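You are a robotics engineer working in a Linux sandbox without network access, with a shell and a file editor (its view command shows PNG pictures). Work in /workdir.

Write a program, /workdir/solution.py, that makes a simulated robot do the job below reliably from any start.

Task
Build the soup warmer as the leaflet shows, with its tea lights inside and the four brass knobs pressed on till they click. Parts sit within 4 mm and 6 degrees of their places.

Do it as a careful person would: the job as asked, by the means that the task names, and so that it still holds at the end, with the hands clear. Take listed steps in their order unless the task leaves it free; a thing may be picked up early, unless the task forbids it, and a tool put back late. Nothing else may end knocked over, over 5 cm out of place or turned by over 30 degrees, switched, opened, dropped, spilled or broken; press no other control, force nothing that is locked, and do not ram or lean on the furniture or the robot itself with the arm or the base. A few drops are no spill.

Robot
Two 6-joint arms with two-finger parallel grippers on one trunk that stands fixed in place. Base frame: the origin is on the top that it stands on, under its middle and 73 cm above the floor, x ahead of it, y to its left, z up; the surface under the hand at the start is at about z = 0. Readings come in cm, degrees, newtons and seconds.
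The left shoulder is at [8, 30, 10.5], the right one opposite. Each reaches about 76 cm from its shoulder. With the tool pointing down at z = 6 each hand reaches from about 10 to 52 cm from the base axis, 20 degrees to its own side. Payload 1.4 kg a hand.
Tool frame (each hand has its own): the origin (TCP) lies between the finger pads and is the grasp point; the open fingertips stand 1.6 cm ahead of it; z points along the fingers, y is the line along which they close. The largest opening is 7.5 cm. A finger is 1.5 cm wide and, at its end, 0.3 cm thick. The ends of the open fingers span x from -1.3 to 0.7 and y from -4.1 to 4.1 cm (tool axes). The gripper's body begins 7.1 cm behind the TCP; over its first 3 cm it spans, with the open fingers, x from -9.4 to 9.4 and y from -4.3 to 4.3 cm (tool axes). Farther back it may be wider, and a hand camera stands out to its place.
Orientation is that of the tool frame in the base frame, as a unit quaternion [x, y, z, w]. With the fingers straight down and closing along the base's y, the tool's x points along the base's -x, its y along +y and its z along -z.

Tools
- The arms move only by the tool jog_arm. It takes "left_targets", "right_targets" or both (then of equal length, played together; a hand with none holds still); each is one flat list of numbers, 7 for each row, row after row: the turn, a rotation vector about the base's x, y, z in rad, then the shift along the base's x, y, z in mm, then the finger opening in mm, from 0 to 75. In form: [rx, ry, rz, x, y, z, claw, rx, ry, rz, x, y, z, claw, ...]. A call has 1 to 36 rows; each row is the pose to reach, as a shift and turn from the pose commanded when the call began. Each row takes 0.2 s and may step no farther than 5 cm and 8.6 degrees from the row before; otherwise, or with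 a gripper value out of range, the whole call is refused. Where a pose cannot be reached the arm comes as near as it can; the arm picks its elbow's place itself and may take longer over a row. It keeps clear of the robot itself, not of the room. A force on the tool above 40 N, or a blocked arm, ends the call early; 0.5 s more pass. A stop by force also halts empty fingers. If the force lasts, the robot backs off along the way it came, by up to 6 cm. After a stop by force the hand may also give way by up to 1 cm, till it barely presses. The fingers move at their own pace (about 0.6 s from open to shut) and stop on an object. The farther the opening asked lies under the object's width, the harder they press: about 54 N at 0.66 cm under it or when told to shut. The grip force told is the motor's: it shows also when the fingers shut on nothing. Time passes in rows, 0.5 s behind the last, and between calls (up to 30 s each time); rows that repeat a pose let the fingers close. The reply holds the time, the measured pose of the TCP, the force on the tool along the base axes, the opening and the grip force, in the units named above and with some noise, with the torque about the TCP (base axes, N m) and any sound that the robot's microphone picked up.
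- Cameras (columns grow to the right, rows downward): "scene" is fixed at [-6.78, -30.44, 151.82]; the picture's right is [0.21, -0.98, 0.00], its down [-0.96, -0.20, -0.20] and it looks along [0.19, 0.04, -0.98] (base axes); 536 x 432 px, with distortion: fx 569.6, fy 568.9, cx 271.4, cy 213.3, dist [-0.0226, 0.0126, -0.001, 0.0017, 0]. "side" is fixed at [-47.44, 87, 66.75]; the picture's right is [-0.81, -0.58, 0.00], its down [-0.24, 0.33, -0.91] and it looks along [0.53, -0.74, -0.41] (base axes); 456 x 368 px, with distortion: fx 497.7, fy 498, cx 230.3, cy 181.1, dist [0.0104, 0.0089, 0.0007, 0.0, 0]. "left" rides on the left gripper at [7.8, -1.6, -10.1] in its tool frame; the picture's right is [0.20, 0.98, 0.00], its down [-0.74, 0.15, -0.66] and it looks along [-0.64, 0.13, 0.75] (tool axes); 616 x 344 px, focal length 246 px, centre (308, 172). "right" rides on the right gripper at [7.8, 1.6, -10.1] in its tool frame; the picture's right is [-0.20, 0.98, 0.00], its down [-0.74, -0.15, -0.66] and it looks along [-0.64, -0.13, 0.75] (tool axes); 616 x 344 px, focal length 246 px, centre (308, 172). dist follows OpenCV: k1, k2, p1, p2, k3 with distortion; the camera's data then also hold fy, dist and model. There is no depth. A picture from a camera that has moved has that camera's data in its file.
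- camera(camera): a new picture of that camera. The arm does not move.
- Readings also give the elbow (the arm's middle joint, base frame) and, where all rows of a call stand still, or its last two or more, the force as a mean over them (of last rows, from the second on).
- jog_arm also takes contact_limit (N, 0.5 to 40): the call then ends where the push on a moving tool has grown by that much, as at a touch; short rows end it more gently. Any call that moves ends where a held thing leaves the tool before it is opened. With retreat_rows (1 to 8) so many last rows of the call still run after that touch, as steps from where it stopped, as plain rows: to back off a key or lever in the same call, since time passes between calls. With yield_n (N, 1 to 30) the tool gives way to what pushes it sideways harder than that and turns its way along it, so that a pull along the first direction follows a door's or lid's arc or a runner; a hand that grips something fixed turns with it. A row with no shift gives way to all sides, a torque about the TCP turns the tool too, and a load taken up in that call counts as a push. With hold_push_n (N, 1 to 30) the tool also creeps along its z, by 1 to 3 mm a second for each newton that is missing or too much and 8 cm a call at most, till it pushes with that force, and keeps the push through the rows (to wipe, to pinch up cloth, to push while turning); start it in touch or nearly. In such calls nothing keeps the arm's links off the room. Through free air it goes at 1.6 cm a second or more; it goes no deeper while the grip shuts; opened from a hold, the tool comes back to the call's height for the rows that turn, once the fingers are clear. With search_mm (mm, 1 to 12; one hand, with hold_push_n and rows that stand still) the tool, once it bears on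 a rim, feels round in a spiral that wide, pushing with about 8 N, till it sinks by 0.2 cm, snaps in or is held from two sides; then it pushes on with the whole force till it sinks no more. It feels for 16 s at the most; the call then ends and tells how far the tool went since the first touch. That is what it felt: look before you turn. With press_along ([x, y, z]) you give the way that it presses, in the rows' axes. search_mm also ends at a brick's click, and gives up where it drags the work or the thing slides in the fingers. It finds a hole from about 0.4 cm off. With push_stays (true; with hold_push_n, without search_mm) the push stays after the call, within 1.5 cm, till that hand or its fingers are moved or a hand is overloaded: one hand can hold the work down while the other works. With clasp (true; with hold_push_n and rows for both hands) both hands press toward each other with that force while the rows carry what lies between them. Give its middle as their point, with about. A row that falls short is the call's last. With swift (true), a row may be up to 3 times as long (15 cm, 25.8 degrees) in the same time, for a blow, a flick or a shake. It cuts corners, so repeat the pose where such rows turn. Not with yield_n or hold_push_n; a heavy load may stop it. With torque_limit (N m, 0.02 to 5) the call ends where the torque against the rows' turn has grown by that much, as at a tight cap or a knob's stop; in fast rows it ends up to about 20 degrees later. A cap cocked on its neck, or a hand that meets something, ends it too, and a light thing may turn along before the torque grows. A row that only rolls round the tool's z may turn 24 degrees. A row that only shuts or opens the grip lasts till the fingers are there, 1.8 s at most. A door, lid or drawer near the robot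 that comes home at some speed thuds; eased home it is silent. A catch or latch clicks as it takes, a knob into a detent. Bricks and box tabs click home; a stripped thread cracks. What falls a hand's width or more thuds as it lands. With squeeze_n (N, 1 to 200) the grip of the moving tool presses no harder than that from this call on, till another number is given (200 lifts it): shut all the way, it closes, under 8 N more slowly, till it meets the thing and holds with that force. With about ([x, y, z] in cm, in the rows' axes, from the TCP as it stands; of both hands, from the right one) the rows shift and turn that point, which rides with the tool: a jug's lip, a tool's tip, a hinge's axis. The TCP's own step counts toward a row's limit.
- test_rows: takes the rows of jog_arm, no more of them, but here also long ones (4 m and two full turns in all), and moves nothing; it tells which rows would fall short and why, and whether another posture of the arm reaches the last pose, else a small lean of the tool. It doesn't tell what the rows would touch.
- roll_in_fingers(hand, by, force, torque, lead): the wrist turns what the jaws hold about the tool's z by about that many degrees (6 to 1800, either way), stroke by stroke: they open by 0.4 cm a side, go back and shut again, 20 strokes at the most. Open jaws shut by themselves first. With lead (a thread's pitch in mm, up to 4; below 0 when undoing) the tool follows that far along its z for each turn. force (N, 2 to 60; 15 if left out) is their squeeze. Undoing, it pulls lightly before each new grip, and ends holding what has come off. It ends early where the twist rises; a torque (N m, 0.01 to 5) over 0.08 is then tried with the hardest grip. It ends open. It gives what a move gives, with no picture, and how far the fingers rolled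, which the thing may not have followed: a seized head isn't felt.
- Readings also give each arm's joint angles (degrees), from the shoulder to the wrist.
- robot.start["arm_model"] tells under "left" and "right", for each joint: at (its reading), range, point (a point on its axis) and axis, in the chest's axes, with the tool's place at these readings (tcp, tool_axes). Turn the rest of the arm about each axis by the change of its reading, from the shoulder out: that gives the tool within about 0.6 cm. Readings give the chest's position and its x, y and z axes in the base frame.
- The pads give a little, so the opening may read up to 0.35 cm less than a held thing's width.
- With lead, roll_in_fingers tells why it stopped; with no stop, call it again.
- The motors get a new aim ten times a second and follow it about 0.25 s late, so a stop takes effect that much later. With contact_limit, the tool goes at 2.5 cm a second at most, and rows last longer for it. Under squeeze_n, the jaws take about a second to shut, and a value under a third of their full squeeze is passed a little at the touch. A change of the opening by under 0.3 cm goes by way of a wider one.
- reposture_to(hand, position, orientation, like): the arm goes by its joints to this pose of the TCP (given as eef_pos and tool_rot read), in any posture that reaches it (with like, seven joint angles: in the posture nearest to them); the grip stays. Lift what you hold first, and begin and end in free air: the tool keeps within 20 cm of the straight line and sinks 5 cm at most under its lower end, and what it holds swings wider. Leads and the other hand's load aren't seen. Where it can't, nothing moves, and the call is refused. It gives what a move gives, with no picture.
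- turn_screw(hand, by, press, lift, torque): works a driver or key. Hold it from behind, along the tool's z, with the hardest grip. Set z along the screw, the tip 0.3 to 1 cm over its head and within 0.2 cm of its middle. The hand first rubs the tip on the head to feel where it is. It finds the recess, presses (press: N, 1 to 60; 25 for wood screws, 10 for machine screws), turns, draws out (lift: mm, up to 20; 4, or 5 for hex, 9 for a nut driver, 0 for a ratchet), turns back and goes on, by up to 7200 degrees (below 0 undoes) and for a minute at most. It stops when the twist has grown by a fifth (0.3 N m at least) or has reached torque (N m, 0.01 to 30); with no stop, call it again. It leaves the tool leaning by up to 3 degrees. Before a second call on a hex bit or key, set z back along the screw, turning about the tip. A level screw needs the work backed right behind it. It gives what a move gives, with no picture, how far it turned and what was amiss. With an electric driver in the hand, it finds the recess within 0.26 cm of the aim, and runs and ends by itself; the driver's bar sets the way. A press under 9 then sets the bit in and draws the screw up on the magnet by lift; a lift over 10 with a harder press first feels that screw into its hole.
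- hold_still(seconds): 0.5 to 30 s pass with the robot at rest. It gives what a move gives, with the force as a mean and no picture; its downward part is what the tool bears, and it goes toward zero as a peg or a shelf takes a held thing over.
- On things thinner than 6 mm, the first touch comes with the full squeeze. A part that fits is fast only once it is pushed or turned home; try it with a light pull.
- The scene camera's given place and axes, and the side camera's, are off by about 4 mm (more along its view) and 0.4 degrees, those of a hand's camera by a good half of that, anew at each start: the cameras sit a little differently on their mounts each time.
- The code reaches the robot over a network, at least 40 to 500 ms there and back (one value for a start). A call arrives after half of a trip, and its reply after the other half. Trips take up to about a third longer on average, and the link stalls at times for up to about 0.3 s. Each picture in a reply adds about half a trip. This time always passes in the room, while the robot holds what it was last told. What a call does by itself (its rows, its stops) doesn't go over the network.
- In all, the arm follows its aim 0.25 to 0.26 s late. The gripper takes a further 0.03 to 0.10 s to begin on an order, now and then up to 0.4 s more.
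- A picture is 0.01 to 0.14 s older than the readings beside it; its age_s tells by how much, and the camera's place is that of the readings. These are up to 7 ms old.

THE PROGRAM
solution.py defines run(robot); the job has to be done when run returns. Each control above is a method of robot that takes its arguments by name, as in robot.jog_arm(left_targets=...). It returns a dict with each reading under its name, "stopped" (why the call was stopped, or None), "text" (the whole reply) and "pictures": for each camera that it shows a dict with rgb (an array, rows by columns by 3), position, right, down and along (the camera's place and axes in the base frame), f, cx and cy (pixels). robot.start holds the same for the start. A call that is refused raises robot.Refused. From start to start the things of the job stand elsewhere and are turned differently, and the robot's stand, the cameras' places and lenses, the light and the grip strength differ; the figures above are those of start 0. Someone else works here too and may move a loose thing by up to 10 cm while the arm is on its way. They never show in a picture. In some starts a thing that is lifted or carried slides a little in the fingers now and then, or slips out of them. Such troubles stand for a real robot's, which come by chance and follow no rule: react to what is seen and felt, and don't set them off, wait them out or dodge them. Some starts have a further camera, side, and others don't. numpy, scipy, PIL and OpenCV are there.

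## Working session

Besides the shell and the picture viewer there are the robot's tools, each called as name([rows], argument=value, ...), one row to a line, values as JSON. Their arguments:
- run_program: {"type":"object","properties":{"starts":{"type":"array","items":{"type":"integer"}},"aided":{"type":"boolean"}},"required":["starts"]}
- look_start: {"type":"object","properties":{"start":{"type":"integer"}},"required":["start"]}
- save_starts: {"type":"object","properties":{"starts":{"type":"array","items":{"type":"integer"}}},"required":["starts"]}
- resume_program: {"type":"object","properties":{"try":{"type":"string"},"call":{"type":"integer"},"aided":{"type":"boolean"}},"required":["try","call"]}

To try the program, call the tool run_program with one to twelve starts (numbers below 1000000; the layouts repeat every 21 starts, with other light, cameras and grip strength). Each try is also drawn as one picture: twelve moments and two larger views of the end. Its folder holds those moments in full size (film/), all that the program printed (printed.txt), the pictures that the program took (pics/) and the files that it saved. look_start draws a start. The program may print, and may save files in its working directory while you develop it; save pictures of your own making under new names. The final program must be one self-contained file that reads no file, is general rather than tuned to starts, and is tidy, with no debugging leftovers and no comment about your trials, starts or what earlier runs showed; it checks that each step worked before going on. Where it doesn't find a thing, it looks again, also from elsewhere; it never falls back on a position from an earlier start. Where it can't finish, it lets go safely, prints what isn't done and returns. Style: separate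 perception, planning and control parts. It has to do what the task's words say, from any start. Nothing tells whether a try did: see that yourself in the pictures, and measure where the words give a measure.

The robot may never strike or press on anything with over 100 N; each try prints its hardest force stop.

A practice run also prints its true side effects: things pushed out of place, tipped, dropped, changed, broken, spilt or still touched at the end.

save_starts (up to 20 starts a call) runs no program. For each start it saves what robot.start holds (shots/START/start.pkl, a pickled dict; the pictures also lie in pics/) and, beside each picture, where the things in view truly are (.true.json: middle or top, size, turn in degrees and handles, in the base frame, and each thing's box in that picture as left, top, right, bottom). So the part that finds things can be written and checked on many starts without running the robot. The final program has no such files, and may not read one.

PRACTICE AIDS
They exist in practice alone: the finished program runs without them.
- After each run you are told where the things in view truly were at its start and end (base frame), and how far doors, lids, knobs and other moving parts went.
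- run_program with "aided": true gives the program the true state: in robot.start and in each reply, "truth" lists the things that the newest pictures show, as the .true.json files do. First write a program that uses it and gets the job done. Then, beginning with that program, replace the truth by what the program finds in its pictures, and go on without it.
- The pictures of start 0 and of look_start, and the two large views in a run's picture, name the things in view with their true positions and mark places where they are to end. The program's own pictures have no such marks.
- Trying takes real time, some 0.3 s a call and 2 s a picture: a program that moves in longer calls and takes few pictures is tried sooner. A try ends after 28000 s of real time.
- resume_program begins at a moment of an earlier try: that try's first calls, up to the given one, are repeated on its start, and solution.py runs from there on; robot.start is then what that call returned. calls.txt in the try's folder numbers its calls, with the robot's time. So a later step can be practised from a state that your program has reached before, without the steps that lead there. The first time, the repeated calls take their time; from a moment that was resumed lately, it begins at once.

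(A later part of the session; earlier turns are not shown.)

```bash
cd /workdir; wc src/*; cat src/80_job.py
```

```text
   136    533   4058 src/10_geometry.py
   154   1082   8950 src/20_shapes.py
   184   1377   9781 src/25_parts.py
   147   1034   8103 src/30_views.py
   267   1926  14665 src/40_survey.py
   227   1623  12514 src/50_kinematics.py
   320   2131  17828 src/60_planning.py
   140    654   6094 src/70_control.py
   490   2280  22986 src/80_job.py
  2065  12640 104979 total
# =====================================================================================
# THE JOB: moving the arms in turn
# =====================================================================================

class Crew:
    """The two arms, of which one works while the other rests, and the views from their cameras."""

    def __init__(self, robot):
        chest = np.array(robot.start["chest position"])
        self.limbs = {hand: Limb(hand, Chain(robot.start["arm_model"][hand], chest)) for hand in HANDS}
        self.arms = {hand: Arm(robot, limb) for hand, limb in self.limbs.items()}
        self.world = World([limb.chain.foot for limb in self.limbs.values()])
        self.robot, self.planner, self.active = robot, Planner(self.limbs, self.world), None

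    def hands_by_distance(self, place):
        return sorted(HANDS, key=lambda hand: norm(self.limbs[hand].chain.foot - place))

    def rest(self):
        if self.active:
            self.travel(self.active, self.planner.rests[self.active.hand], hand_balls(self.active.hand, self.active.opening))
        self.active = None

    def take_up(self, hand):
        """Gives the hand's arm, with the other one put to rest."""
        if self.active is not self.arms[hand]:
            self.rest()
        self.active = self.arms[hand]
        return self.active

    def travel(self, arm, goal, balls, onward=()):
        """Goes to a posture by a free way, having made sure that the arm can go on to the onward postures."""
        barred = self.planner.barred[arm.hand]
        for _ in range(4):
            route = self.planner.path(arm.hand, arm.joints, goal, balls)
            refused = goal if route is None else arm.first_refused([*route, *onward])
            if refused is None:
                break
            barred.append(refused)
            if min(norm((refused - posture) * Planner.PACE) for posture in (goal, *onward)) < 5:
                raise NoWay(f"the {arm.hand} arm cannot get to a place")
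        for posture in route:
            arm.sweep(posture)
        if not norm(arm.tool[:3, 3] - arm.limb.tool(goal)[:3, 3]) < 2.5:
            barred.append(goal)
            raise Trouble(f"the {arm.hand} arm did not get to a place")

    def mask_arms(self, view, border, own_hand=None):
        for hand, arm in self.arms.items():
            balls = hand_balls(hand, arm.width)
            centres, radii = body_balls(arm.limb, arm.joints[None], balls)
            shown = slice(len(balls), len(balls) + 6) if hand == own_hand else slice(None)
            view.cover_balls(centres[0, shown], radii[shown] + border)
        return view

    def look(self, arm):
        picture = self.robot.camera(camera=arm.hand)["pictures"][arm.hand]
        view = hand_view(picture, arm.hand, arm.width)
        view.frame = arm.limb.tool(arm.limb.chain.solve(view.frame @ inverse(MOUNTS[arm.hand]))[0]) @ arm.limb.mount
        return self.mask_arms(view, 0.5, arm.hand)

    def overview(self):
        return self.mask_arms(View(self.robot.camera(camera="scene")["pictures"]["scene"]), 1.5)

    def tour(self, hand, target, ranges, marks, count, without=None):
        """Takes the hand's camera to that many different viewpoints in turn, and yields the views."""
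        costs, postures, eyes = self.planner.viewpoints(hand, target, ranges, marks, without)
        costs += self.planner.random.uniform(0, 0.3, len(costs))
        for _ in range(count + 4 if len(costs) else 0):
            arm = self.take_up(hand)
            arm.opening = 7.5
            best = np.argmin(costs + np.linalg.norm((postures - arm.joints) * Planner.PACE, axis=1) / 60)
            costs = costs + 4 * np.exp(-(np.linalg.norm(unit(eyes - target) - unit(eyes[best] - target), axis=1) / 0.5) ** 2)
            try:
                self.travel(arm, postures[best], hand_balls(hand, 7.5))
            except NoWay:
                continue
            yield self.look(arm)
            count -= 1
            if not count:
                return

    def close_views(self, hand, thing, count):
        """Yields views of a part from close by."""
        kind = thing.kind
        marks = carry(thing.frame, [kind.shape.high * (x, y, 1) * (0.7 if kind.round else 1) for x, y in CORNERS])
        return self.tour(hand, thing.frame[:3, 3], (6, 9, 13) if kind.round else (13, 17, 21), marks, count, thing)


# =====================================================================================
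# THE JOB: finding out where things are
# =====================================================================================

class Scout:
    """Moves the cameras about to learn where things are."""

    def __init__(self, crew):
        self.crew, self.world, self.chart = crew, crew.world, Chart(crew.world)
        self.lookouts = None

    def survey(self):
        """Folds the arms away and maps the table from above."""
        crew, world, views = self.crew, self.world, [self.crew.overview()]
        for arm in crew.arms.values():
            arm.sweep(arm.joints - (0, 15 * DEG, 0, 0, 0, 0))
        for swivel in (0, 35, -35, -75, 60):
            for hand, arm in crew.arms.items():
                arm.sweep(crew.planner.swung(hand, FOLDED, swivel))
            views.append(crew.overview())
            world.base = find_base(views)
            if world.base is not None and find_stock(views, world):
                break
        else:
            raise Trouble("the base, the grate or the tiles were not found")
        for hand, arm in crew.arms.items():
            crew.planner.rests[hand] = crew.planner.swung(hand, RESTING, -75)
            arm.sweep(crew.planner.rests[hand])
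        for view in views + [crew.overview()]:
            self.chart.add(view, 0.5)

    def calibrate(self):
        """Lets each arm learn its errors from sightings of the base."""
        world, limbs = self.world, self.crew.limbs
        base = world.base
        for hand, limb in limbs.items():
            views = []
            for view in self.crew.tour(hand, base[:3, 3] + UP * 5, (14, 18, 23), np.zeros((0, 3)), 9):
                spread, reach = ((1, 1, 1, 2, 2, 2), 20) if len(views) > 1 else ((3, 3, 3, 10, 10, 10), 30)
                found = fit(BASE, world.base, [view], spread, reach, world.parts())
                if found.support > 0.6:
                    views.append((view, limb.solve(view.frame @ inverse(limb.mount))[0]))
                    limb.note_base(views[-1][1], view.frame, found)
                    world.base = calibrate(list(limbs.values()), base)
                if len(views) == 6:
                    break
            if len(views) < 3:
                raise Trouble(f"the {hand} camera did not find the base")
            fingers = fit_fingers([view for view, _ in views], hand, self.crew.arms[hand].width)
            if fingers.support > 0.6:
                limb.note_fingers(fingers)
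                world.base = calibrate(list(limbs.values()), base)
            for view, joints in views[::2]:
                view.frame = limb.tool(joints) @ limb.mount
                self.chart.add(view, 0.4)
            self.chart.add(self.crew.overview(), 0.3)

    def examine(self, thing, hand):
        """Fits a part's pose in two views from close by, or finds that it is not there."""
        kind, world = thing.kind, self.world
        views = list(self.crew.close_views(hand, thing, 2)) or list(self.crew.close_views(other_hand(hand), thing, 2))
        if not views:
            return self.chart.reject(thing)
        world.boards = [refit_board(board, views, world) for board in world.boards]
        found = (fit_round if kind.round else fit_level)(thing, views, world)
        if found.support > 0.5 and found.count > 60:
            level = thing.frame[2, 3]
            if kind.round:
                leaning = 8 * DEG < tilt_of(found.frame) % (90 * DEG) < 82 * DEG
                level = (found.frame if leaning else resting(kind, found.frame[:3, 3], found.frame[:3, :3], world))[2, 3]
            thing.examined, thing.lift = hand, found.frame[2, 3] - level
            thing.frame = shifted(found.frame, -UP * thing.lift)
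        else:
            if thing.examined or not self.lookouts:
                self.miss(thing.frame[:3, 3])
            self.chart.reject(thing)
        for view in views:
            self.chart.add(view, 0.6)

    def confirm(self, kind, index, seat, hand):
        """Enters a part as seated if a view shows it so, or else as lying loose."""
        crew, thing = self.crew, Thing(kind, self.world.base @ seat, hand)
        for view in itertools.chain([crew.look(crew.take_up(hand))], crew.close_views(hand, thing, 3)):
            if shows_seated(view, self.world, kind, seat):
                self.world.seated[kind, index] = seat
                return self.chart.list_spots()
        self.world.loose.append(thing)
        self.examine(thing, hand)

    def find_base_anew(self):
        self.crew.rest()
        found = find_base([self.crew.overview()])
        if found is not None:
            self.world.base = min(found @ GRATES.spins, key=lambda frame: norm(gap(self.world.base, frame)[3:]))

    def miss(self, place):
        self.chart.miss(place)
        self.lookouts = None

    def look_round(self):
        """Yields views of the table: from above, then from the hands where they are needed most."""
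        crew = self.crew
        crew.rest()
        yield crew.overview()
        target = np.zeros(3)
        for _ in range(20):
            target = self.chart.blind_spot(target)
            tours = (crew.tour(hand, target, (20, 14, 9), target + circle(6) * 4 + UP, 1) for hand in crew.hands_by_distance(target))
            yield from itertools.islice(itertools.chain.from_iterable(tours), 1)

    def search(self, kind):
        """Looks round until something of this kind shows up; with every view, fainter signs count."""
        self.lookouts = self.lookouts or self.look_round()
        for view in self.lookouts:
            self.chart.lenience = min(self.chart.lenience + 0.015, 0.35)
            self.chart.add(view, 0.85)
            grate = find_grate([view]) if kind is GRATES else None
            if grate is not None:
                self.world.loose.append(Thing(kind, grate))
            if any(not thing.examined for thing in self.world.of_kind(kind)):
                return
        self.lookouts, self.chart.rejected = None, []
        self.chart.list_spots()
        raise Trouble(f"no {kind.name} was found")


# =====================================================================================
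# THE JOB: handling the parts
# =====================================================================================

@dataclass
class Load:
    """A part in a hand, its pose in the tool's frame, and the move that it is on."""

    arm: Arm
    kind: Kind
    held: np.ndarray
    move: Move
    seat: np.ndarray = None   # in the base's frame, once the part is over it

    @property
    def balls(self):
        return np.vstack([hand_balls(self.arm.hand, self.kind.width), held_balls(self.kind.shape, self.held)])

    @property
    def gripped(self):
        return abs(self.arm.width + 0.1 - self.kind.width) < min(0.4, self.kind.width / 2)

    def frame(self, view):
        return view.frame @ inverse(self.arm.limb.mount) @ self.held


class Builder:
    """Brings the parts to their seats one by one."""

    def __init__(self, robot):
        self.crew = Crew(robot)
        self.world, self.planner, self.scout = self.crew.world, self.crew.planner, Scout(self.crew)
        self.load, self.base_lost = None, False

    def pick(self, move):
        thing, kind, arm = move.thing, move.thing.kind, self.crew.take_up(move.hand)
        arm.opening = kind.opening
        guess = shifted(move.pick, UP * thing.lift)
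        hover = raised(guess @ move.grip, HOVER)
        self.crew.travel(arm, arm.limb.solve(hover)[0], hand_balls(arm.hand, kind.opening), arm.limb.solve(guess @ move.grip))
        arm.settle(hover, 0.3)
        found = fit(kind.shape, guess, [self.crew.look(arm)], (0.3, 0.3, 0.1, 0.5, 0.5, 0.01 if kind.round else 0.5), 12,
                    self.world.hiders(thing))
        if found.support < 0.35 and found.count > 12:
            return self.scout.examine(thing, arm.hand)
        grasp = found.frame @ move.grip
        arm.settle(raised(grasp, HOVER - 0.5), 0.15)
        arm.glide(raised(grasp, 0.2))
        arm.settle(grasp, 0.08, 3)
        if norm(arm.step_to(grasp)[:3]) > 0.55:
            self.planner.barred[arm.hand].append(arm.joints)
            arm.rise(HOVER)
            return self.scout.examine(thing, arm.hand)
        arm.fingers(0, squeeze_n=kind.squeeze)
        slip = (inverse(arm.tool) @ grasp)[:3, 3] * (1, 0, 1)
        load = Load(arm, kind, pose(slip) @ inverse(move.grip), move)
        if not load.gripped:
            arm.fingers(kind.opening)
            arm.rise(HOVER)
            return self.scout.examine(thing, arm.hand)
        self.load = load
        self.scout.chart.forget(thing)
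        arm.rise(HOVER + 0.5)
        self.refit_load(self.crew.look(arm))

    def refit_load(self, view):
        load = self.load
        if not load.gripped:
            raise Trouble(f"a {load.kind.name} slipped out of the fingers")
        load.held = fit_held(load.kind.shape, load.held, view, view.frame @ inverse(load.arm.limb.mount), self.world)

    def sight_load(self):
        """Refits the load in the hand and the base under it; gives the base's pose and the load's on the base."""
        load, world = self.load, self.world
        view = self.crew.look(load.arm)
        self.refit_load(view)
        part, on_pin = load.frame(view), load.kind is KNOBS
        base = refit_base(view, world, [(KNOB, world.base @ load.seat)] * on_pin + [(load.kind.shape, part)])
        if base is None:
            self.base_lost = True
            raise Trouble("the base is not where it was")
        if on_pin:
            load.seat = seat_on_pin(view, base, load.seat, part)
        return base, inverse(base) @ part

    def over_seat(self, base, height, offset=(0, 0)):
        """The tool pose that holds the load at a height over its seat."""
        load = self.load
        return poised(load.arm.limb, load.kind, base @ load.seat @ pose((*offset, 0)), inverse(load.held), height)[0]

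    def line_up(self, base, height, offset):
        """Steers the load by sight to a height over its seat; gives the base's pose as last seen."""
        for _ in range(3):
            aim = self.over_seat(base, height + 0.1, offset)
            self.load.arm.settle(aim, 0.1)
            base, part = self.sight_load()
            note("over", gap(shifted(self.load.seat, UP * height), part))
            if norm(gap(aim, self.over_seat(base, height + 0.1, offset))[:3]) < 0.15:
                break
        self.load.arm.settle(self.over_seat(base, height, offset), 0.06, 8)
        return base

    def lower(self, base, offset):
        """Lowers the load past its gates and into its seat; gives its pose in the seat's frame if it sticks, else None."""
        arm, kind, last = self.load.arm, self.load.kind, self.load.kind.gates[-1]
        stages = [(gate, 0.7) for gate in kind.gates] + [(last, 2.2)] * (last > 2.2) + [(last, 9)] * (last - 0.55 > kind.drop)
        for gate, depth in stages:
            height, pace = max(gate - depth, kind.drop - 0.15), 0.3 if depth < 1 else 0.7
            base = self.line_up(base, gate + (0.3 if gate == last else 0.6), offset) if depth < 1 else base
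            aim = self.over_seat(base, height, offset if depth < 1 else (0, 0))
            arm.glide(aim, pace)
            if arm.step_to(aim)[2] < -0.2:
                arm.glide(aim, 0.3)
            if arm.clicked and kind is KNOBS:
                break
            base, part = self.sight_load()
            part = inverse(self.load.seat) @ part
            note("in", gap(pose(), part), round(height, 2), round(foot_heights(kind, part).max(), 2))
            highest = min(max(height, 0) + max(0.6, last / 4), gate - 0.2)
            if foot_heights(kind, part).max() > highest or norm(carry(part, UP * kind.shape.low[2])[:2]) > 0.55:
                return part
        return None

    def click_on(self):
        """Presses a knob down on its pin; tells whether it clicked."""
        arm = self.load.arm
        for force in (20, 28):
            if not arm.clicked:
                arm.press(force)
                arm.press(2)
        return arm.clicked

    def seat_for_load(self, seats):
        """The one of these poses on the base that the load is best put in, as it is held now."""
        load, self.planner.daring = self.load, 0.5
        costs, places = self.planner.seatings(load.arm.hand, load.kind, seats, inverse(load.held)[None])
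        if not np.isfinite(costs[0]):
            raise Trouble(f"a {load.kind.name} cannot be seated as it is held")
        return places[0]

    def insert(self):
        """Tries the load in its seat, learning from each miss; tells whether it went home."""
        load, misses, offset = self.load, [], np.zeros(2)
        arm, kind = load.arm, load.kind
        for _ in range(9):
            base = self.sight_load()[0]
            self.seat_for_load((self.world.base @ load.seat)[None])
            stuck = self.lower(base, offset)
            if stuck is None and (kind is not KNOBS or self.click_on()):
                return True
            arm.relax()
            arm.settle(self.over_seat(base, kind.hover, offset if stuck is None else stuck[:2, 3]), 0.3)
            if stuck is not None and kind.lean:
                offset = offset + 0.08 * unit(stuck[:2, 2])
            elif stuck is not None:
                eye = (stuck @ inverse(load.held) @ arm.limb.mount)[:3, 3]
                misses.append((stuck[:3, 3], unit(stuck[:3, 3] - eye)))
                offset = Planner.next_aim(misses, kind.entry) - np.clip(stuck[:2, 3] - offset, -0.2, 0.2) / 2
        return False

    def seat(self, index):
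        load, world = self.load, self.world
        arm, kind = load.arm, load.kind
        place = self.seat_for_load(world.seat(kind, index) @ kind.spins)
        goal, hover = (poised(arm.limb, kind, place, inverse(load.held), height)[0] for height in (0, kind.hover))
        self.crew.travel(arm, arm.limb.solve(hover)[0], load.balls, arm.limb.solve(goal))
        load.seat, arm.clicked = inverse(world.base) @ place, False
        arm.settle(hover, 0.3)
        if not self.insert():
            self.planner.barred[arm.hand].append(arm.joints)
            raise Trouble(f"a {kind.name} does not go into its seat")
        self.let_go(kind.width + 0.8)
        self.scout.confirm(kind, index, load.seat, arm.hand)

    def let_go(self, opening):
        arm, self.load = self.load.arm, None
        arm.fingers(opening)
        arm.rise(HOVER + 0.5)

    def set_down(self, place):
        load = self.load
        arm, kind, goal = load.arm, load.kind, place @ inverse(load.held)
        self.crew.travel(arm, arm.limb.solve(raised(goal, HOVER))[0], load.balls)
        arm.settle(raised(goal, 1), 0.15)
        arm.settle(goal, 0.1, 2)
        self.let_go(kind.opening)
        self.world.loose.append(Thing(kind, place, arm.hand))
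        self.scout.examine(self.world.loose[-1], arm.hand)

    def advance(self, kind):
        """Does the next thing that brings a part of this kind nearer to one of its empty seats."""
        things, indices = self.world.of_kind(kind), self.world.empty_seats(kind)
        unknown = [thing for thing in things if not thing.examined]
        move = self.planner.next_move(things, indices) if things else None
        if move is None and unknown:
            self.scout.examine(unknown[0], self.crew.hands_by_distance(unknown[0].frame[:3, 3])[0])
        elif move is None and len(things) < len(indices):
            self.scout.search(kind)
        elif move is None:
            self.planner.barred = {hand: [] for hand in HANDS}
            for thing in things:
                self.scout.examine(thing, self.crew.hands_by_distance(thing.frame[:3, 3])[0])
            raise Trouble(f"a {kind.name} lies where it cannot be gripped")
        elif move.thing.examined != move.hand:
            self.scout.examine(move.thing, move.hand)
        else:
            self.pick(move)
            if self.load and move.index is None:
                self.set_down(move.place)
            elif self.load:
                self.seat(move.index)

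    def recover(self):
        """After a setback: backs off, and puts back what is held or looks what has become of it."""
        arm, load = self.crew.active, self.load
        if arm and "blocked" in str(arm.reading["stopped"]):
            self.planner.barred[arm.hand].append(arm.joints)
        if load and load.gripped:
            arm.rise(max(HOVER, load.kind.entry + 1))
            self.set_down(self.planner.refuge(load.move, inverse(load.held)))
        elif load:
            self.let_go(load.kind.width + 0.8)
            self.scout.miss(arm.tool[:3, 3])
            if load.seat is not None and load.kind is not KNOBS:
                self.scout.confirm(load.kind, load.move.index, load.seat, arm.hand)
        elif arm:
            arm.rise(HOVER)
        if self.base_lost:
            self.base_lost = False
            self.scout.find_base_anew()

    def fill(self, kind):
        """Seats all parts of a kind, or gives up after too many setbacks."""
        setbacks, step = [], True
        self.scout.lookouts, self.scout.chart.lenience = None, 0
        for _ in range(30 * len(kind.seats)):
            if not self.world.empty_seats(kind):
                return
            try:
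                if step:
                    self.advance(kind)
                else:
                    self.recover()
                step = True
            except NoWay:
                step = not self.load
            except Trouble as trouble:
                step = False
                setbacks.append(trouble)
                if len(setbacks) > 6:
                    raise
        raise Trouble(f"a {kind.name} took too many tries")

    def build(self):
        self.scout.survey()
        self.scout.calibrate()
        for kind in BUILD_ORDER:
            self.fill(kind)

    def stand_down(self):
        """Sets down what may still be held, and takes the hands away."""
        for step in (self.recover, self.crew.rest) if self.load else (self.crew.rest,):
            try:
                step()
            except Trouble as trouble:
                print(f"While standing down: {trouble}.")


def run(robot):
    builder = Builder(robot)
    try:
        builder.build()
    except Trouble as trouble:
        missing = [f"{len(builder.world.empty_seats(kind))} x {kind.name}" for kind in BUILD_ORDER if builder.world.empty_seats(kind)]
        print(f"Not done, because {trouble}. Still to be fitted: {', '.join(missing)}.")
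    builder.stand_down()
```

```bash
cd /workdir; cat src/60_planning.py src/70_control.py
```

```text
# =====================================================================================
# PLANNING: clearance, paths, viewpoints and grasps
# =====================================================================================

Move = namedtuple("Move", "cost hand thing grip pick place index")

HOVER = 3.5
FOLDED, RESTING = np.radians([0, -35, 115, 80, 90, 0]), np.radians([0, -20, 100, 85, 90, 0])
SWIVEL = np.eye(6)[0] * DEG


def ball_gaps(centres, radii, others, other_radii):
    distances = np.linalg.norm(centres[:, :, None] - others[..., None, :, :], axis=-1)
    return (distances - radii[:, None] - other_radii).min((1, 2))


def rise(tools):
    """The way up that lies in the plane of the fingers."""
    closing = tools[..., :3, 1]
    return unit(UP - closing * closing[..., 2:])


def raised(tools, height):
    tools = np.array(tools)
    tools[..., :3, 3] += rise(tools) * height
    return tools


def lifted(frames, tool_grips):
    """Tool poses along the way by which a part is lifted from frames."""
    return [raised(frames @ tool_grips, height) for height in (0, HOVER / 2, HOVER + 0.5)]


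def poised(limb, kind, seats, tool_grips, height):
    """Tool poses that hold a part at a height over seats; it leans toward the arm if the wrist is short of bend."""
    feet, up = np.reshape(seats, (-1, 4, 4)) @ pose(UP * (height + kind.shape.low[2])), pose(-UP * kind.shape.low[2])
    leans = np.tile(np.eye(4), (len(feet), 1, 1))
    if kind.lean and height > 0:
        shortfall = np.nan_to_num(limb.solve(feet @ up @ tool_grips)[:, 3]) - limb.chain.limits[3, 1] + 6 * DEG
        sides = np.sign(((feet[:, :3, 3] - limb.chain.foot) * feet[:, :3, 1]).sum(1))
        leans[:, :3, :3] = axis_turns(0, sides * np.clip(shortfall, 0, kind.lean * height))
    return feet @ leans @ up @ tool_grips


class Planner:
    """Plans for one arm at a time, while the other one rests."""

    FAR = 3.0
    PACE = np.array([35, 35, 25, 20, 20, 12])

    def __init__(self, limbs, world):
        self.limbs, self.world = limbs, world
        self.random = np.random.default_rng(0)
        self.barred = {hand: [] for hand in HANDS}
        self.rests = {hand: FOLDED for hand in HANDS}
        self.daring = 0

    def swung(self, hand, posture, swivel):
        """The posture swung inward by that many degrees, or as far as there is room."""
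        postures = posture + np.outer(np.linspace(0, swivel, 16), SWIVEL)
        rooms = self.clearance(hand, postures, hand_balls(hand, 7.5))
        return postures[max(0, np.cumprod(rooms > min(2, rooms[0] - 0.2)).sum() - 1)]

    def self_clearance(self, hand, joints, centres, radii):
        """How far postures are from those in which the robot would meet itself, or has refused to go."""
        count, other = len(radii) - len(LINK_RADII), self.limbs[other_hand(hand)]
        least = ball_gaps(centres[:, :count], radii[:count], centres[:, count:count + 6], radii[count:count + 6]) - 0.5
        least = np.minimum(least, np.linalg.norm(centres[:, count + 5, :2], axis=1) - 15.5)
        close = np.linalg.norm(centres[:, 0] - other.chain.foot, axis=1) < 45
        if close.any():
            resting, sizes = body_balls(other, self.rests[other.hand][None], hand_balls(other.hand, 7.5)[-38::3])
            least[close] = np.minimum(least[close], ball_gaps(centres[close, ::-2], radii[::-2], resting[0], sizes) - 2.5)
        for posture in self.barred[hand]:
            least = np.minimum(least, 0.5 * np.linalg.norm((joints - posture) * self.PACE, axis=1) - 2.5)
        return least

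    def clearance(self, hand, joints, balls, without=None):
        """The least distance of the arm from anything else, for each posture."""
        limb = self.limbs[hand]
        centres, radii = body_balls(limb, joints, balls)
        gaps = centres[..., 2] - radii
        low, high = centres.min((0, 1)), centres.max((0, 1))
        solids = [(shape, limb.stand @ frame, 0.5) for shape, frame in self.world.body]
        for shape, frame, margin in solids + [(*solid, 0) for solid in self.world.obstacles(without)]:
            middle = frame[:3, 3]
            if norm(np.clip(middle, low, high) - middle) > shape.radius + 2 * self.FAR:
                continue
            local = carry(inverse(frame), centres)
            near = np.maximum(shape.low - local, local - shape.high).max(2) - radii < self.FAR
            if shape is ARM_FOOT:
                near[:, len(balls):] = False
            sizes = np.broadcast_to(radii, near.shape)[near]
            gaps[near] = np.minimum(gaps[near], shape.distance(local[near]) - sizes - margin)
        return np.minimum(np.minimum(self.self_clearance(hand, joints, centres, radii), gaps.min(1)), self.FAR)

    def rate(self, hand, stages, balls, wanted=0.1, without=None):
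        """A cost for each of some ways, given as a stack of tool poses for each stage; endless if one cannot be gone."""
        limb, costs = self.limbs[hand], np.zeros(len(stages[0]))
        for tools in stages:
            joints = limb.solve(tools)
            margin = limb.chain.margin(joints)
            costs[margin < (3 - 3 * self.daring) * DEG] = np.inf
            able = np.isfinite(costs)
            if not able.any():
                break
            joints, margin = joints[able], margin[able]
            room = self.clearance(hand, joints, balls, without)
            strain = 0.5 * (joints[:, 4] - 90 * DEG) ** 2 + 0.1 * joints[:, 5] ** 2 + 2 * np.exp(-margin / (6 * DEG))
            strain += 2 * np.exp(-joints[:, 2] / (15 * DEG))
            strain += 2 * np.exp((wanted - np.maximum(room, -1)) / 0.4)
            costs[able] += np.where(room < wanted / 2 - self.daring, np.inf, strain) / len(stages)
        return costs

    def path(self, hand, start, goal, balls, without=None):
        """Postures that lead from start to goal in straight runs of the joints, or None."""
        limb, nodes = self.limbs[hand], [start, goal]
        for end in (start, goal):
            tool = limb.tool(end)
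            inward = unit((limb.chain.foot - tool[:3, 3]) * (1, 1, 0))
            for up, back in ((3, 0), (6, 0), (11, 0), (4, 4), (8, 5), (13, 10), (8, -5)):
                nodes.append(limb.solve(shifted(tool, UP * up + inward * back))[0])
            for bend in ((-35, 115, 80), (-10, 95, 65), (10, 80, 55), (0, 70, 50)):
                nodes += [np.r_[end[0], np.radians(bend), 90 * DEG, roll] for roll in (0, end[5])]
        low, high = np.sort([start[0], goal[0]]) + (-0.3, 0.3)
        nodes += list(self.random.uniform(np.r_[low, np.radians([-35, 55, 30, 65, -90])],
                                          np.r_[high, np.radians([25, 120, 85, 115, 90])], (40, 6)))
        nodes = np.array(nodes)
        nodes = nodes[(limb.chain.margin(nodes) > 2 * DEG) | (np.arange(len(nodes)) < 2)]
        rooms = self.clearance(hand, nodes, balls, without)
        nodes = nodes[(rooms > min(1.5, *rooms[:2])) | (np.arange(len(nodes)) < 2)]
        lengths = np.linalg.norm((nodes[:, None] - nodes[None]) * self.PACE, axis=2)
        costs, checked = lengths + 4, set()

        def is_free(a, b):
            postures = np.linspace(nodes[a], nodes[b], 2 + int(lengths[a, b] / 1.2))
            runs = [np.linalg.norm((postures - nodes[end]) * self.PACE, axis=1) for end in (0, 1)]
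            needed = np.minimum(1.8, np.minimum(rooms[0] + 0.12 * runs[0], rooms[1] + 0.12 * runs[1]) - 0.1)
            return (self.clearance(hand, postures, balls, without) >= needed).all()

        while len(checked) < 400:
            before = dijkstra(costs, indices=0, return_predecessors=True)[1]
            if before[1] < 0:
                break
            route = [1]
            while route[0]:
                route.insert(0, before[route[0]])
            for a, b in zip(route, route[1:]):
                fresh = (a, b) not in checked
                checked.add((a, b))
                if fresh and not is_free(a, b):
                    costs[a, b] = costs[b, a] = np.inf
                    break
            else:
                return nodes[route[1:]]
        return None

    def viewpoints(self, hand, target, ranges, marks, without=None):
        """Postures whose camera looks at target past the open fingers: their costs, joints and camera places.

        The first of the ranges is the best. The cost grows with the share of the marks (points) that are hidden.
        """
        limb = self.limbs[hand]
        choices = np.array(list(itertools.product(np.arange(0, 360, 20), range(-45, 46, 15), ranges)))
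        tools = np.array([pose(target, tool_rotation(heading * DEG, pitch * DEG)) @ pose((0.12 * (5 - way), 0, -way))
                          for heading, pitch, way in choices])
        costs = self.rate(hand, [tools], hand_balls(hand, 7.5), wanted=1.3)
        costs += 1.4 * abs(np.log(choices[:, 2] / ranges[0])) + ((choices[:, 1] - 3) / 40) ** 2
        able = np.isfinite(costs)
        costs, tools = costs[able], tools[able]
        eyes = (tools @ limb.mount)[:, :3, 3]
        hidden = np.zeros((len(eyes), len(marks)), bool)
        for shape, frame in self.world.hiders(without):
            if norm(frame[:3, 3] - target) < shape.radius + 15:
                for i, mark in enumerate(carry(inverse(frame), marks)):
                    hidden[:, i] |= shape.hides(mark, carry(inverse(frame), eyes))
        return costs + (8 * hidden.mean(1) if len(marks) else 0), limb.solve(tools), eyes

    def placings(self, hand, frames, tool_grips, opening, stages, without=None):
        """For each grip the least cost of holding a part at one of the frames, and the frame that gives it.

        Stages makes the tool poses on the way there from stacks of frames and grips.
        """
        pairs = np.tile(frames, (len(tool_grips), 1, 1)), np.repeat(tool_grips, len(frames), 0)
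        tools = pairs[0] @ pairs[1]
        costs = 2 * (1 + tools[:, 2, 2]) + 4 * tools[:, 2, 1] ** 2
        costs[(abs(tools[:, 2, 1]) > 0.55) | (tools[:, 2, 2] > -0.4)] = np.inf
        able = np.isfinite(costs)
        if able.any():
            costs[able] += self.rate(hand, stages(pairs[0][able], pairs[1][able]), hand_balls(hand, opening), without=without)
        costs = costs.reshape(len(tool_grips), -1)
        return costs.min(1), frames[costs.argmin(1)]

    def picks(self, hand, thing, tool_grips):
        return self.placings(hand, thing.frame @ thing.kind.spins, tool_grips, thing.kind.opening, lifted, thing)

    def seatings(self, hand, kind, seats, tool_grips):
        def stages(*pairs):
            heights = kind.drop, (kind.drop + kind.entry) / 2, kind.hover
            return [poised(self.limbs[hand], kind, *pairs, height) for height in heights]

        costs, places = self.placings(hand, seats, tool_grips, kind.width + 0.8, stages)
        return costs + 25 * (1 + tool_grips[:, 2, 2]) ** 2, places

    def direct_moves(self, things, indices):
        """The ways in which one hand can take one of the things straight to one of these seats, best first."""
        kind, moves = things[0].kind, []
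        leverage = 0.3 * np.linalg.norm(kind.grips[:, :2, 3], axis=1) + 2 * (kind.grips[:, 2] @ (0.2, 0, 1, 1))
        for hand in HANDS:
            picks = {thing: self.picks(hand, thing, kind.grips) for thing in things}
            if not any(np.isfinite(costs).any() for costs, _ in picks.values()):
                continue
            for index in indices:
                costs, places = self.seatings(hand, kind, self.world.seat(kind, index) @ kind.spins, kind.grips)
                for thing, (pick_costs, frames) in picks.items():
                    total = pick_costs + costs + leverage
                    total += 1.5 / max(np.isfinite(total).sum(), 1)
                    best = total.argmin()
                    if np.isfinite(total[best]):
                        moves.append(Move(total[best], hand, thing, kind.grips[best], frames[best], places[best], index))
        return sorted(moves, key=lambda move: move.cost)

    def free_spots(self, thing):
        """Level places with room all round to set the thing down, the handiest first."""
        spots = np.array([(x, y, 0) for x in range(12, 42, 3) for y in range(-57, 58, 3)], float)
        spots[:, 2] = self.world.ground(spots)
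        radius = norm(thing.kind.shape.high[:2])
        spots = spots[self.world.on_table(spots, 10) & (spots[:, 2] < PLATE_TOP)]
        level = (self.world.ground(spots[:, None] + circle(8) * (radius + 1)) == spots[:, 2:]).all(1)
        room = np.min([shape.distance(carry(inverse(frame), spots + UP * 1.5))
                       for shape, frame in self.world.hiders(thing)], axis=0) - radius
        reach = np.array([np.linalg.norm(spots - limb.chain.foot, axis=1) for limb in self.limbs.values()])
        costs = abs(reach - 27).min(0) / 8 + abs(spots[:, 1] - self.world.base[1, 3] / 2) / 12 - np.minimum(room, 8)
        chosen = []
        for i in np.argsort(costs):
            if level[i] and room[i] > 1.5 and all(norm(spots[i] - other) > 5 for other in chosen):
                chosen.append(spots[i])
        return chosen

    def settings(self, hand, thing, spot, lean, tool_grips):
        """The costs and poses for letting go of a round thing just over a spot, its axis leaning that much."""
        attitude = turn([0, lean, 0])
        attitude = pose(UP * (0.15 - (thing.kind.shape.skin @ attitude[2]).min()), attitude)
        return self.placings(hand, pose(spot) @ thing.kind.spins @ attitude, tool_grips, thing.kind.opening, lifted, thing)

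    def set_downs(self, thing, leans):
        """Moves that put a round thing on a free spot, one spot after another."""
        tool_grips = TURNING_GRIPS if tilt_of(thing.frame) > 50 * DEG else thing.kind.grips
        picks = {hand: self.picks(hand, thing, tool_grips) for hand in HANDS}
        for spot in self.free_spots(thing)[:30]:
            moves = []
            for (hand, (pick_costs, frames)), lean in itertools.product(picks.items(), leans):
                usable = np.flatnonzero(np.isfinite(pick_costs))
                if len(usable):
                    costs, places = self.settings(hand, thing, spot, lean * DEG, tool_grips[usable])
                    total = costs + pick_costs[usable] + abs(wrap(lean, 90)) / 10
                    best = total.argmin()
                    moves.append(Move(total[best], hand, thing, tool_grips[usable[best]], frames[usable[best]], places[best], None))
            yield from sorted((move for move in moves if np.isfinite(move.cost)), key=lambda move: move.cost)[:1]

    def refuge(self, move, grip):
        """Where to set down a part whose move is given up: upright on a free spot if it is round, else where it lay."""
        for spot in self.free_spots(move.thing)[:10] if move.thing.kind.round else ():
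            costs, places = self.settings(move.hand, move.thing, spot, 0, grip[None])
            if np.isfinite(costs[0]):
                return places[0]
        return shifted(move.pick, UP * 0.1)

    def detour(self, thing, indices, may_lay=True):
        """A move that stands the thing where it can go on to a seat, or else lays it on its side on the way there."""
        turning = tilt_of(thing.frame) > 50 * DEG
        moves = []
        for move in itertools.islice(self.set_downs(thing, (0, -10, 10) if turning else (0,)), 8):
            for onward in self.direct_moves([Thing(thing.kind, pointed(move.place, UP))], indices)[:1]:
                moves.append(move._replace(cost=move.cost + onward.cost))
            if moves and moves[-1].cost < move.cost + 3:
                break
        if moves:
            return min(moves, key=lambda move: move.cost)
        for move in self.set_downs(thing, (90, -90, 100, -100)) if turning and may_lay else ():
            onward = self.detour(Thing(thing.kind, pointed(move.place, unit(move.place[:3, 2] * (1, 1, 0)))), indices, False)
            if onward:
                return move._replace(cost=move.cost + onward.cost)
        return None

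    def best_move(self, things, indices):
        moves = self.direct_moves(things, indices)
        if not things[0].kind.round:
            pairs = [(a.cost + b.cost, a) for a, b in itertools.combinations(moves, 2)
                     if a.thing is not b.thing and a.index != b.index]
            return min(pairs, key=lambda pair: pair[0])[1] if pairs else next(iter(moves), None)
        for thing in things if not moves or moves[0].cost > 3 else ():
            detour = self.detour(thing, indices)
            if detour:
                return detour if not moves or detour.cost < moves[0].cost - 0.3 else moves[0]
        return next(iter(moves), None)

    @staticmethod
    def next_aim(misses, entry):
        """The offset from a seat at which a part most likely goes in, given where it stuck and along which sight lines.

        A part that seemed higher than the entry on which it stood was misjudged along the sight line.
        """
        grid = np.mgrid[-12:13, -12:13].reshape(2, -1).T * 0.04
        way = unit(misses[0][1][:2])
        bias = np.mean([ray[:2] * ray[2] / (ray[2] ** 2 + 0.15) * np.clip(place[2] - entry, -0.3, 0.3) for place, ray in misses], 0)
        belief = np.exp(-0.5 * ((((grid - bias) @ way) / 0.2) ** 2 + (((grid - bias) @ (-way[1], way[0])) / 0.13) ** 2))
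        for place, _ in misses:
            belief *= 1 - 0.8 * np.exp(-((grid - place[:2]) ** 2).sum(1) / 0.14 ** 2)
        return grid[belief.argmax()]

    def next_move(self, things, indices):
        """The best move toward filling one of these seats, if need be one that brushes past things; or None."""
        for daring in (0, 0.3, 0.7):
            self.daring = daring
            move = self.best_move(things, indices)
            if move:
                return move
        return None


# =====================================================================================
# CONTROL: one arm's moves, corrected by its readings
# =====================================================================================

class Trouble(Exception):
    """A step did not go as planned."""


class NoWay(Trouble):
    """A move was found to be impossible before it began."""


def ramp(rows):
    """Shares of a way that gather speed at first and lose it at last, no step being over 1 / rows."""
    count = max(1, math.ceil(rows)) + 2
    speeds = np.minimum(np.minimum(np.arange(count), np.arange(count)[::-1]) + 1, 3)
    return np.cumsum(speeds) / speeds.sum()


class Arm:
    """Takes true tool poses and joint angles; "told" poses are those that the motors report."""

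    ROW_SHIFT, ROW_TURN = 3.5, 7.5 * DEG

    def __init__(self, robot, limb):
        self.robot, self.limb, self.hand = robot, limb, limb.hand
        self.reading, self.opening, self.clicked = robot.start, 7.5, False
        self.lead = np.zeros(3)   # of the commanded place over the told one

    def read(self, name):
        return self.reading[f"{self.hand}_{name}"]

    @property
    def told(self):
        return pose(self.read("eef_pos"), Rotation.from_quat(self.read("tool_rot")).as_matrix())

    @property
    def joints(self):
        return self.limb.chain.solve(self.told)[0]

    @property
    def tool(self):
        return self.limb.tool(self.joints)

    @property
    def width(self):
        return self.read("grip_width")

    def targets(self, steps):
        rows = [np.r_[step[3:], 10 * step[:3], 10 * self.opening] for step in steps]
        return {f"{self.hand}_targets": np.ravel(rows).tolist()}

    def jog(self, steps, may_stop=False, **options):
        """Plays steps from where the tool is."""
        aim = self.told[:3, 3] + self.lead + steps[-1][:3]
        try:
            self.reading = self.robot.jog_arm(**self.targets(steps), **options)
        except self.robot.Refused as refusal:
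            raise Trouble(f"a move of the {self.hand} arm was refused") from refusal
        self.lead = (aim - self.told[:3, 3]) * (not self.reading["stopped"] and "hold_push_n" not in options)
        self.clicked |= any(sound in str(self.reading.get("heard")) for sound in ("snap", "click"))
        if self.reading["stopped"] and not may_stop:
            raise Trouble(f"the {self.hand} arm {self.reading['stopped']}")

    def first_refused(self, route):
        """The first posture along a route in which the robot says that it would meet itself, or None."""
        legs = [self.joints, *route]
        postures = np.vstack([np.linspace(a, b, 1 + 36 // len(route))[1:] for a, b in zip(legs, legs[1:])])
        try:
            reply = self.robot.test_rows(**self.targets([gap(self.told, tool) for tool in self.limb.chain.forward(postures)[0]]))
        except self.robot.Refused:
            return None
        row = re.search(r"\(row (\d+): the arm would meet", reply["text"])
        return postures[int(row[1]) - 1] if row else None

    def step_to(self, tool):
        joints = self.limb.solve(tool)
        if self.limb.chain.margin(joints)[0] < -DEG:
            raise Trouble("a pose is out of reach")
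        return gap(self.told, self.limb.chain.forward(joints)[0][0])

    def sweep(self, goal):
        """Runs the joints straight to a posture."""
        for _ in range(4):
            start, told = self.joints, self.told
            tools = self.limb.chain.forward(np.linspace(start, goal, 9))[0]
            steps = np.array([gap(a, b) for a, b in zip(tools, tools[1:])])
            rows = 8 * max(np.linalg.norm(steps[:, :3], axis=1).max() / self.ROW_SHIFT,
                           np.linalg.norm(steps[:, 3:], axis=1).max() / self.ROW_TURN)
            share = min(1, 22 / max(rows, 1))
            tools = self.limb.chain.forward(start + ramp(rows * share)[:, None] * share * (goal - start))[0]
            self.jog([gap(told, tool) for tool in tools])
            self.lead = np.clip(self.lead, -0.4, (0.4, 0.4, 1.5))
            if share == 1:
                break

    def slide(self, step, pace=2.0, **options):
        """Moves the tool by a step in a straight line, at pace cm a row."""
        rows = max(norm(step[:3]) / pace, norm(step[3:]) / self.ROW_TURN)
        self.jog(ramp(min(rows, 34))[:, None] * step if rows > 1 else [step], **options)

    def glide(self, tool, pace=2.0, **options):
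        self.slide(self.step_to(tool), pace, **options)

    def relax(self):
        """Takes the command back to the tool if something holds the tool back; tells whether it had to."""
        strain = self.lead * (1, 1, self.lead[2] < 0)
        if norm(strain) > 1:
            self.slide(np.r_[-0.8 * strain, 0, 0, 0])
        return norm(strain) > 1

    def settle(self, tool, tolerance=0.06, tries=4):
        """Works the tool onto a pose against the joints' friction and sag, but not against what blocks it."""
        last = np.zeros(6)
        for _ in range(tries):
            step = self.step_to(tool)
            if max(norm(step[:3] * (1, 1, 0.5)), 8 * norm(step[3:])) < tolerance:
                break
            last = step * (0.6 if step[:3] @ last[:3] < 0 else 1)
            self.slide(last)
            if self.relax():
                break

    def rise(self, height):
        """Lifts the tool by that much, or as far as the arm can; a part that it leaves behind may halt it once."""
        tools = raised(np.array([self.tool] * 4), height * np.array([[1], [0.75], [0.5], [0.25]]))
        for tool in tools[self.limb.chain.margin(self.limb.solve(tools)) > 0][:1]:
            self.glide(tool, may_stop=True)
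            if self.reading["stopped"]:
                self.glide(tool)

    def fingers(self, opening, **options):
        self.opening = opening
        self.jog([np.zeros(6)], may_stop=True, **options)

    def press(self, force, **options):
        """Pushes straight down for a moment."""
        self.jog([np.zeros(6)] * 10, may_stop=True, hold_push_n=force, press_along=[0, 0, -1], **options)
```

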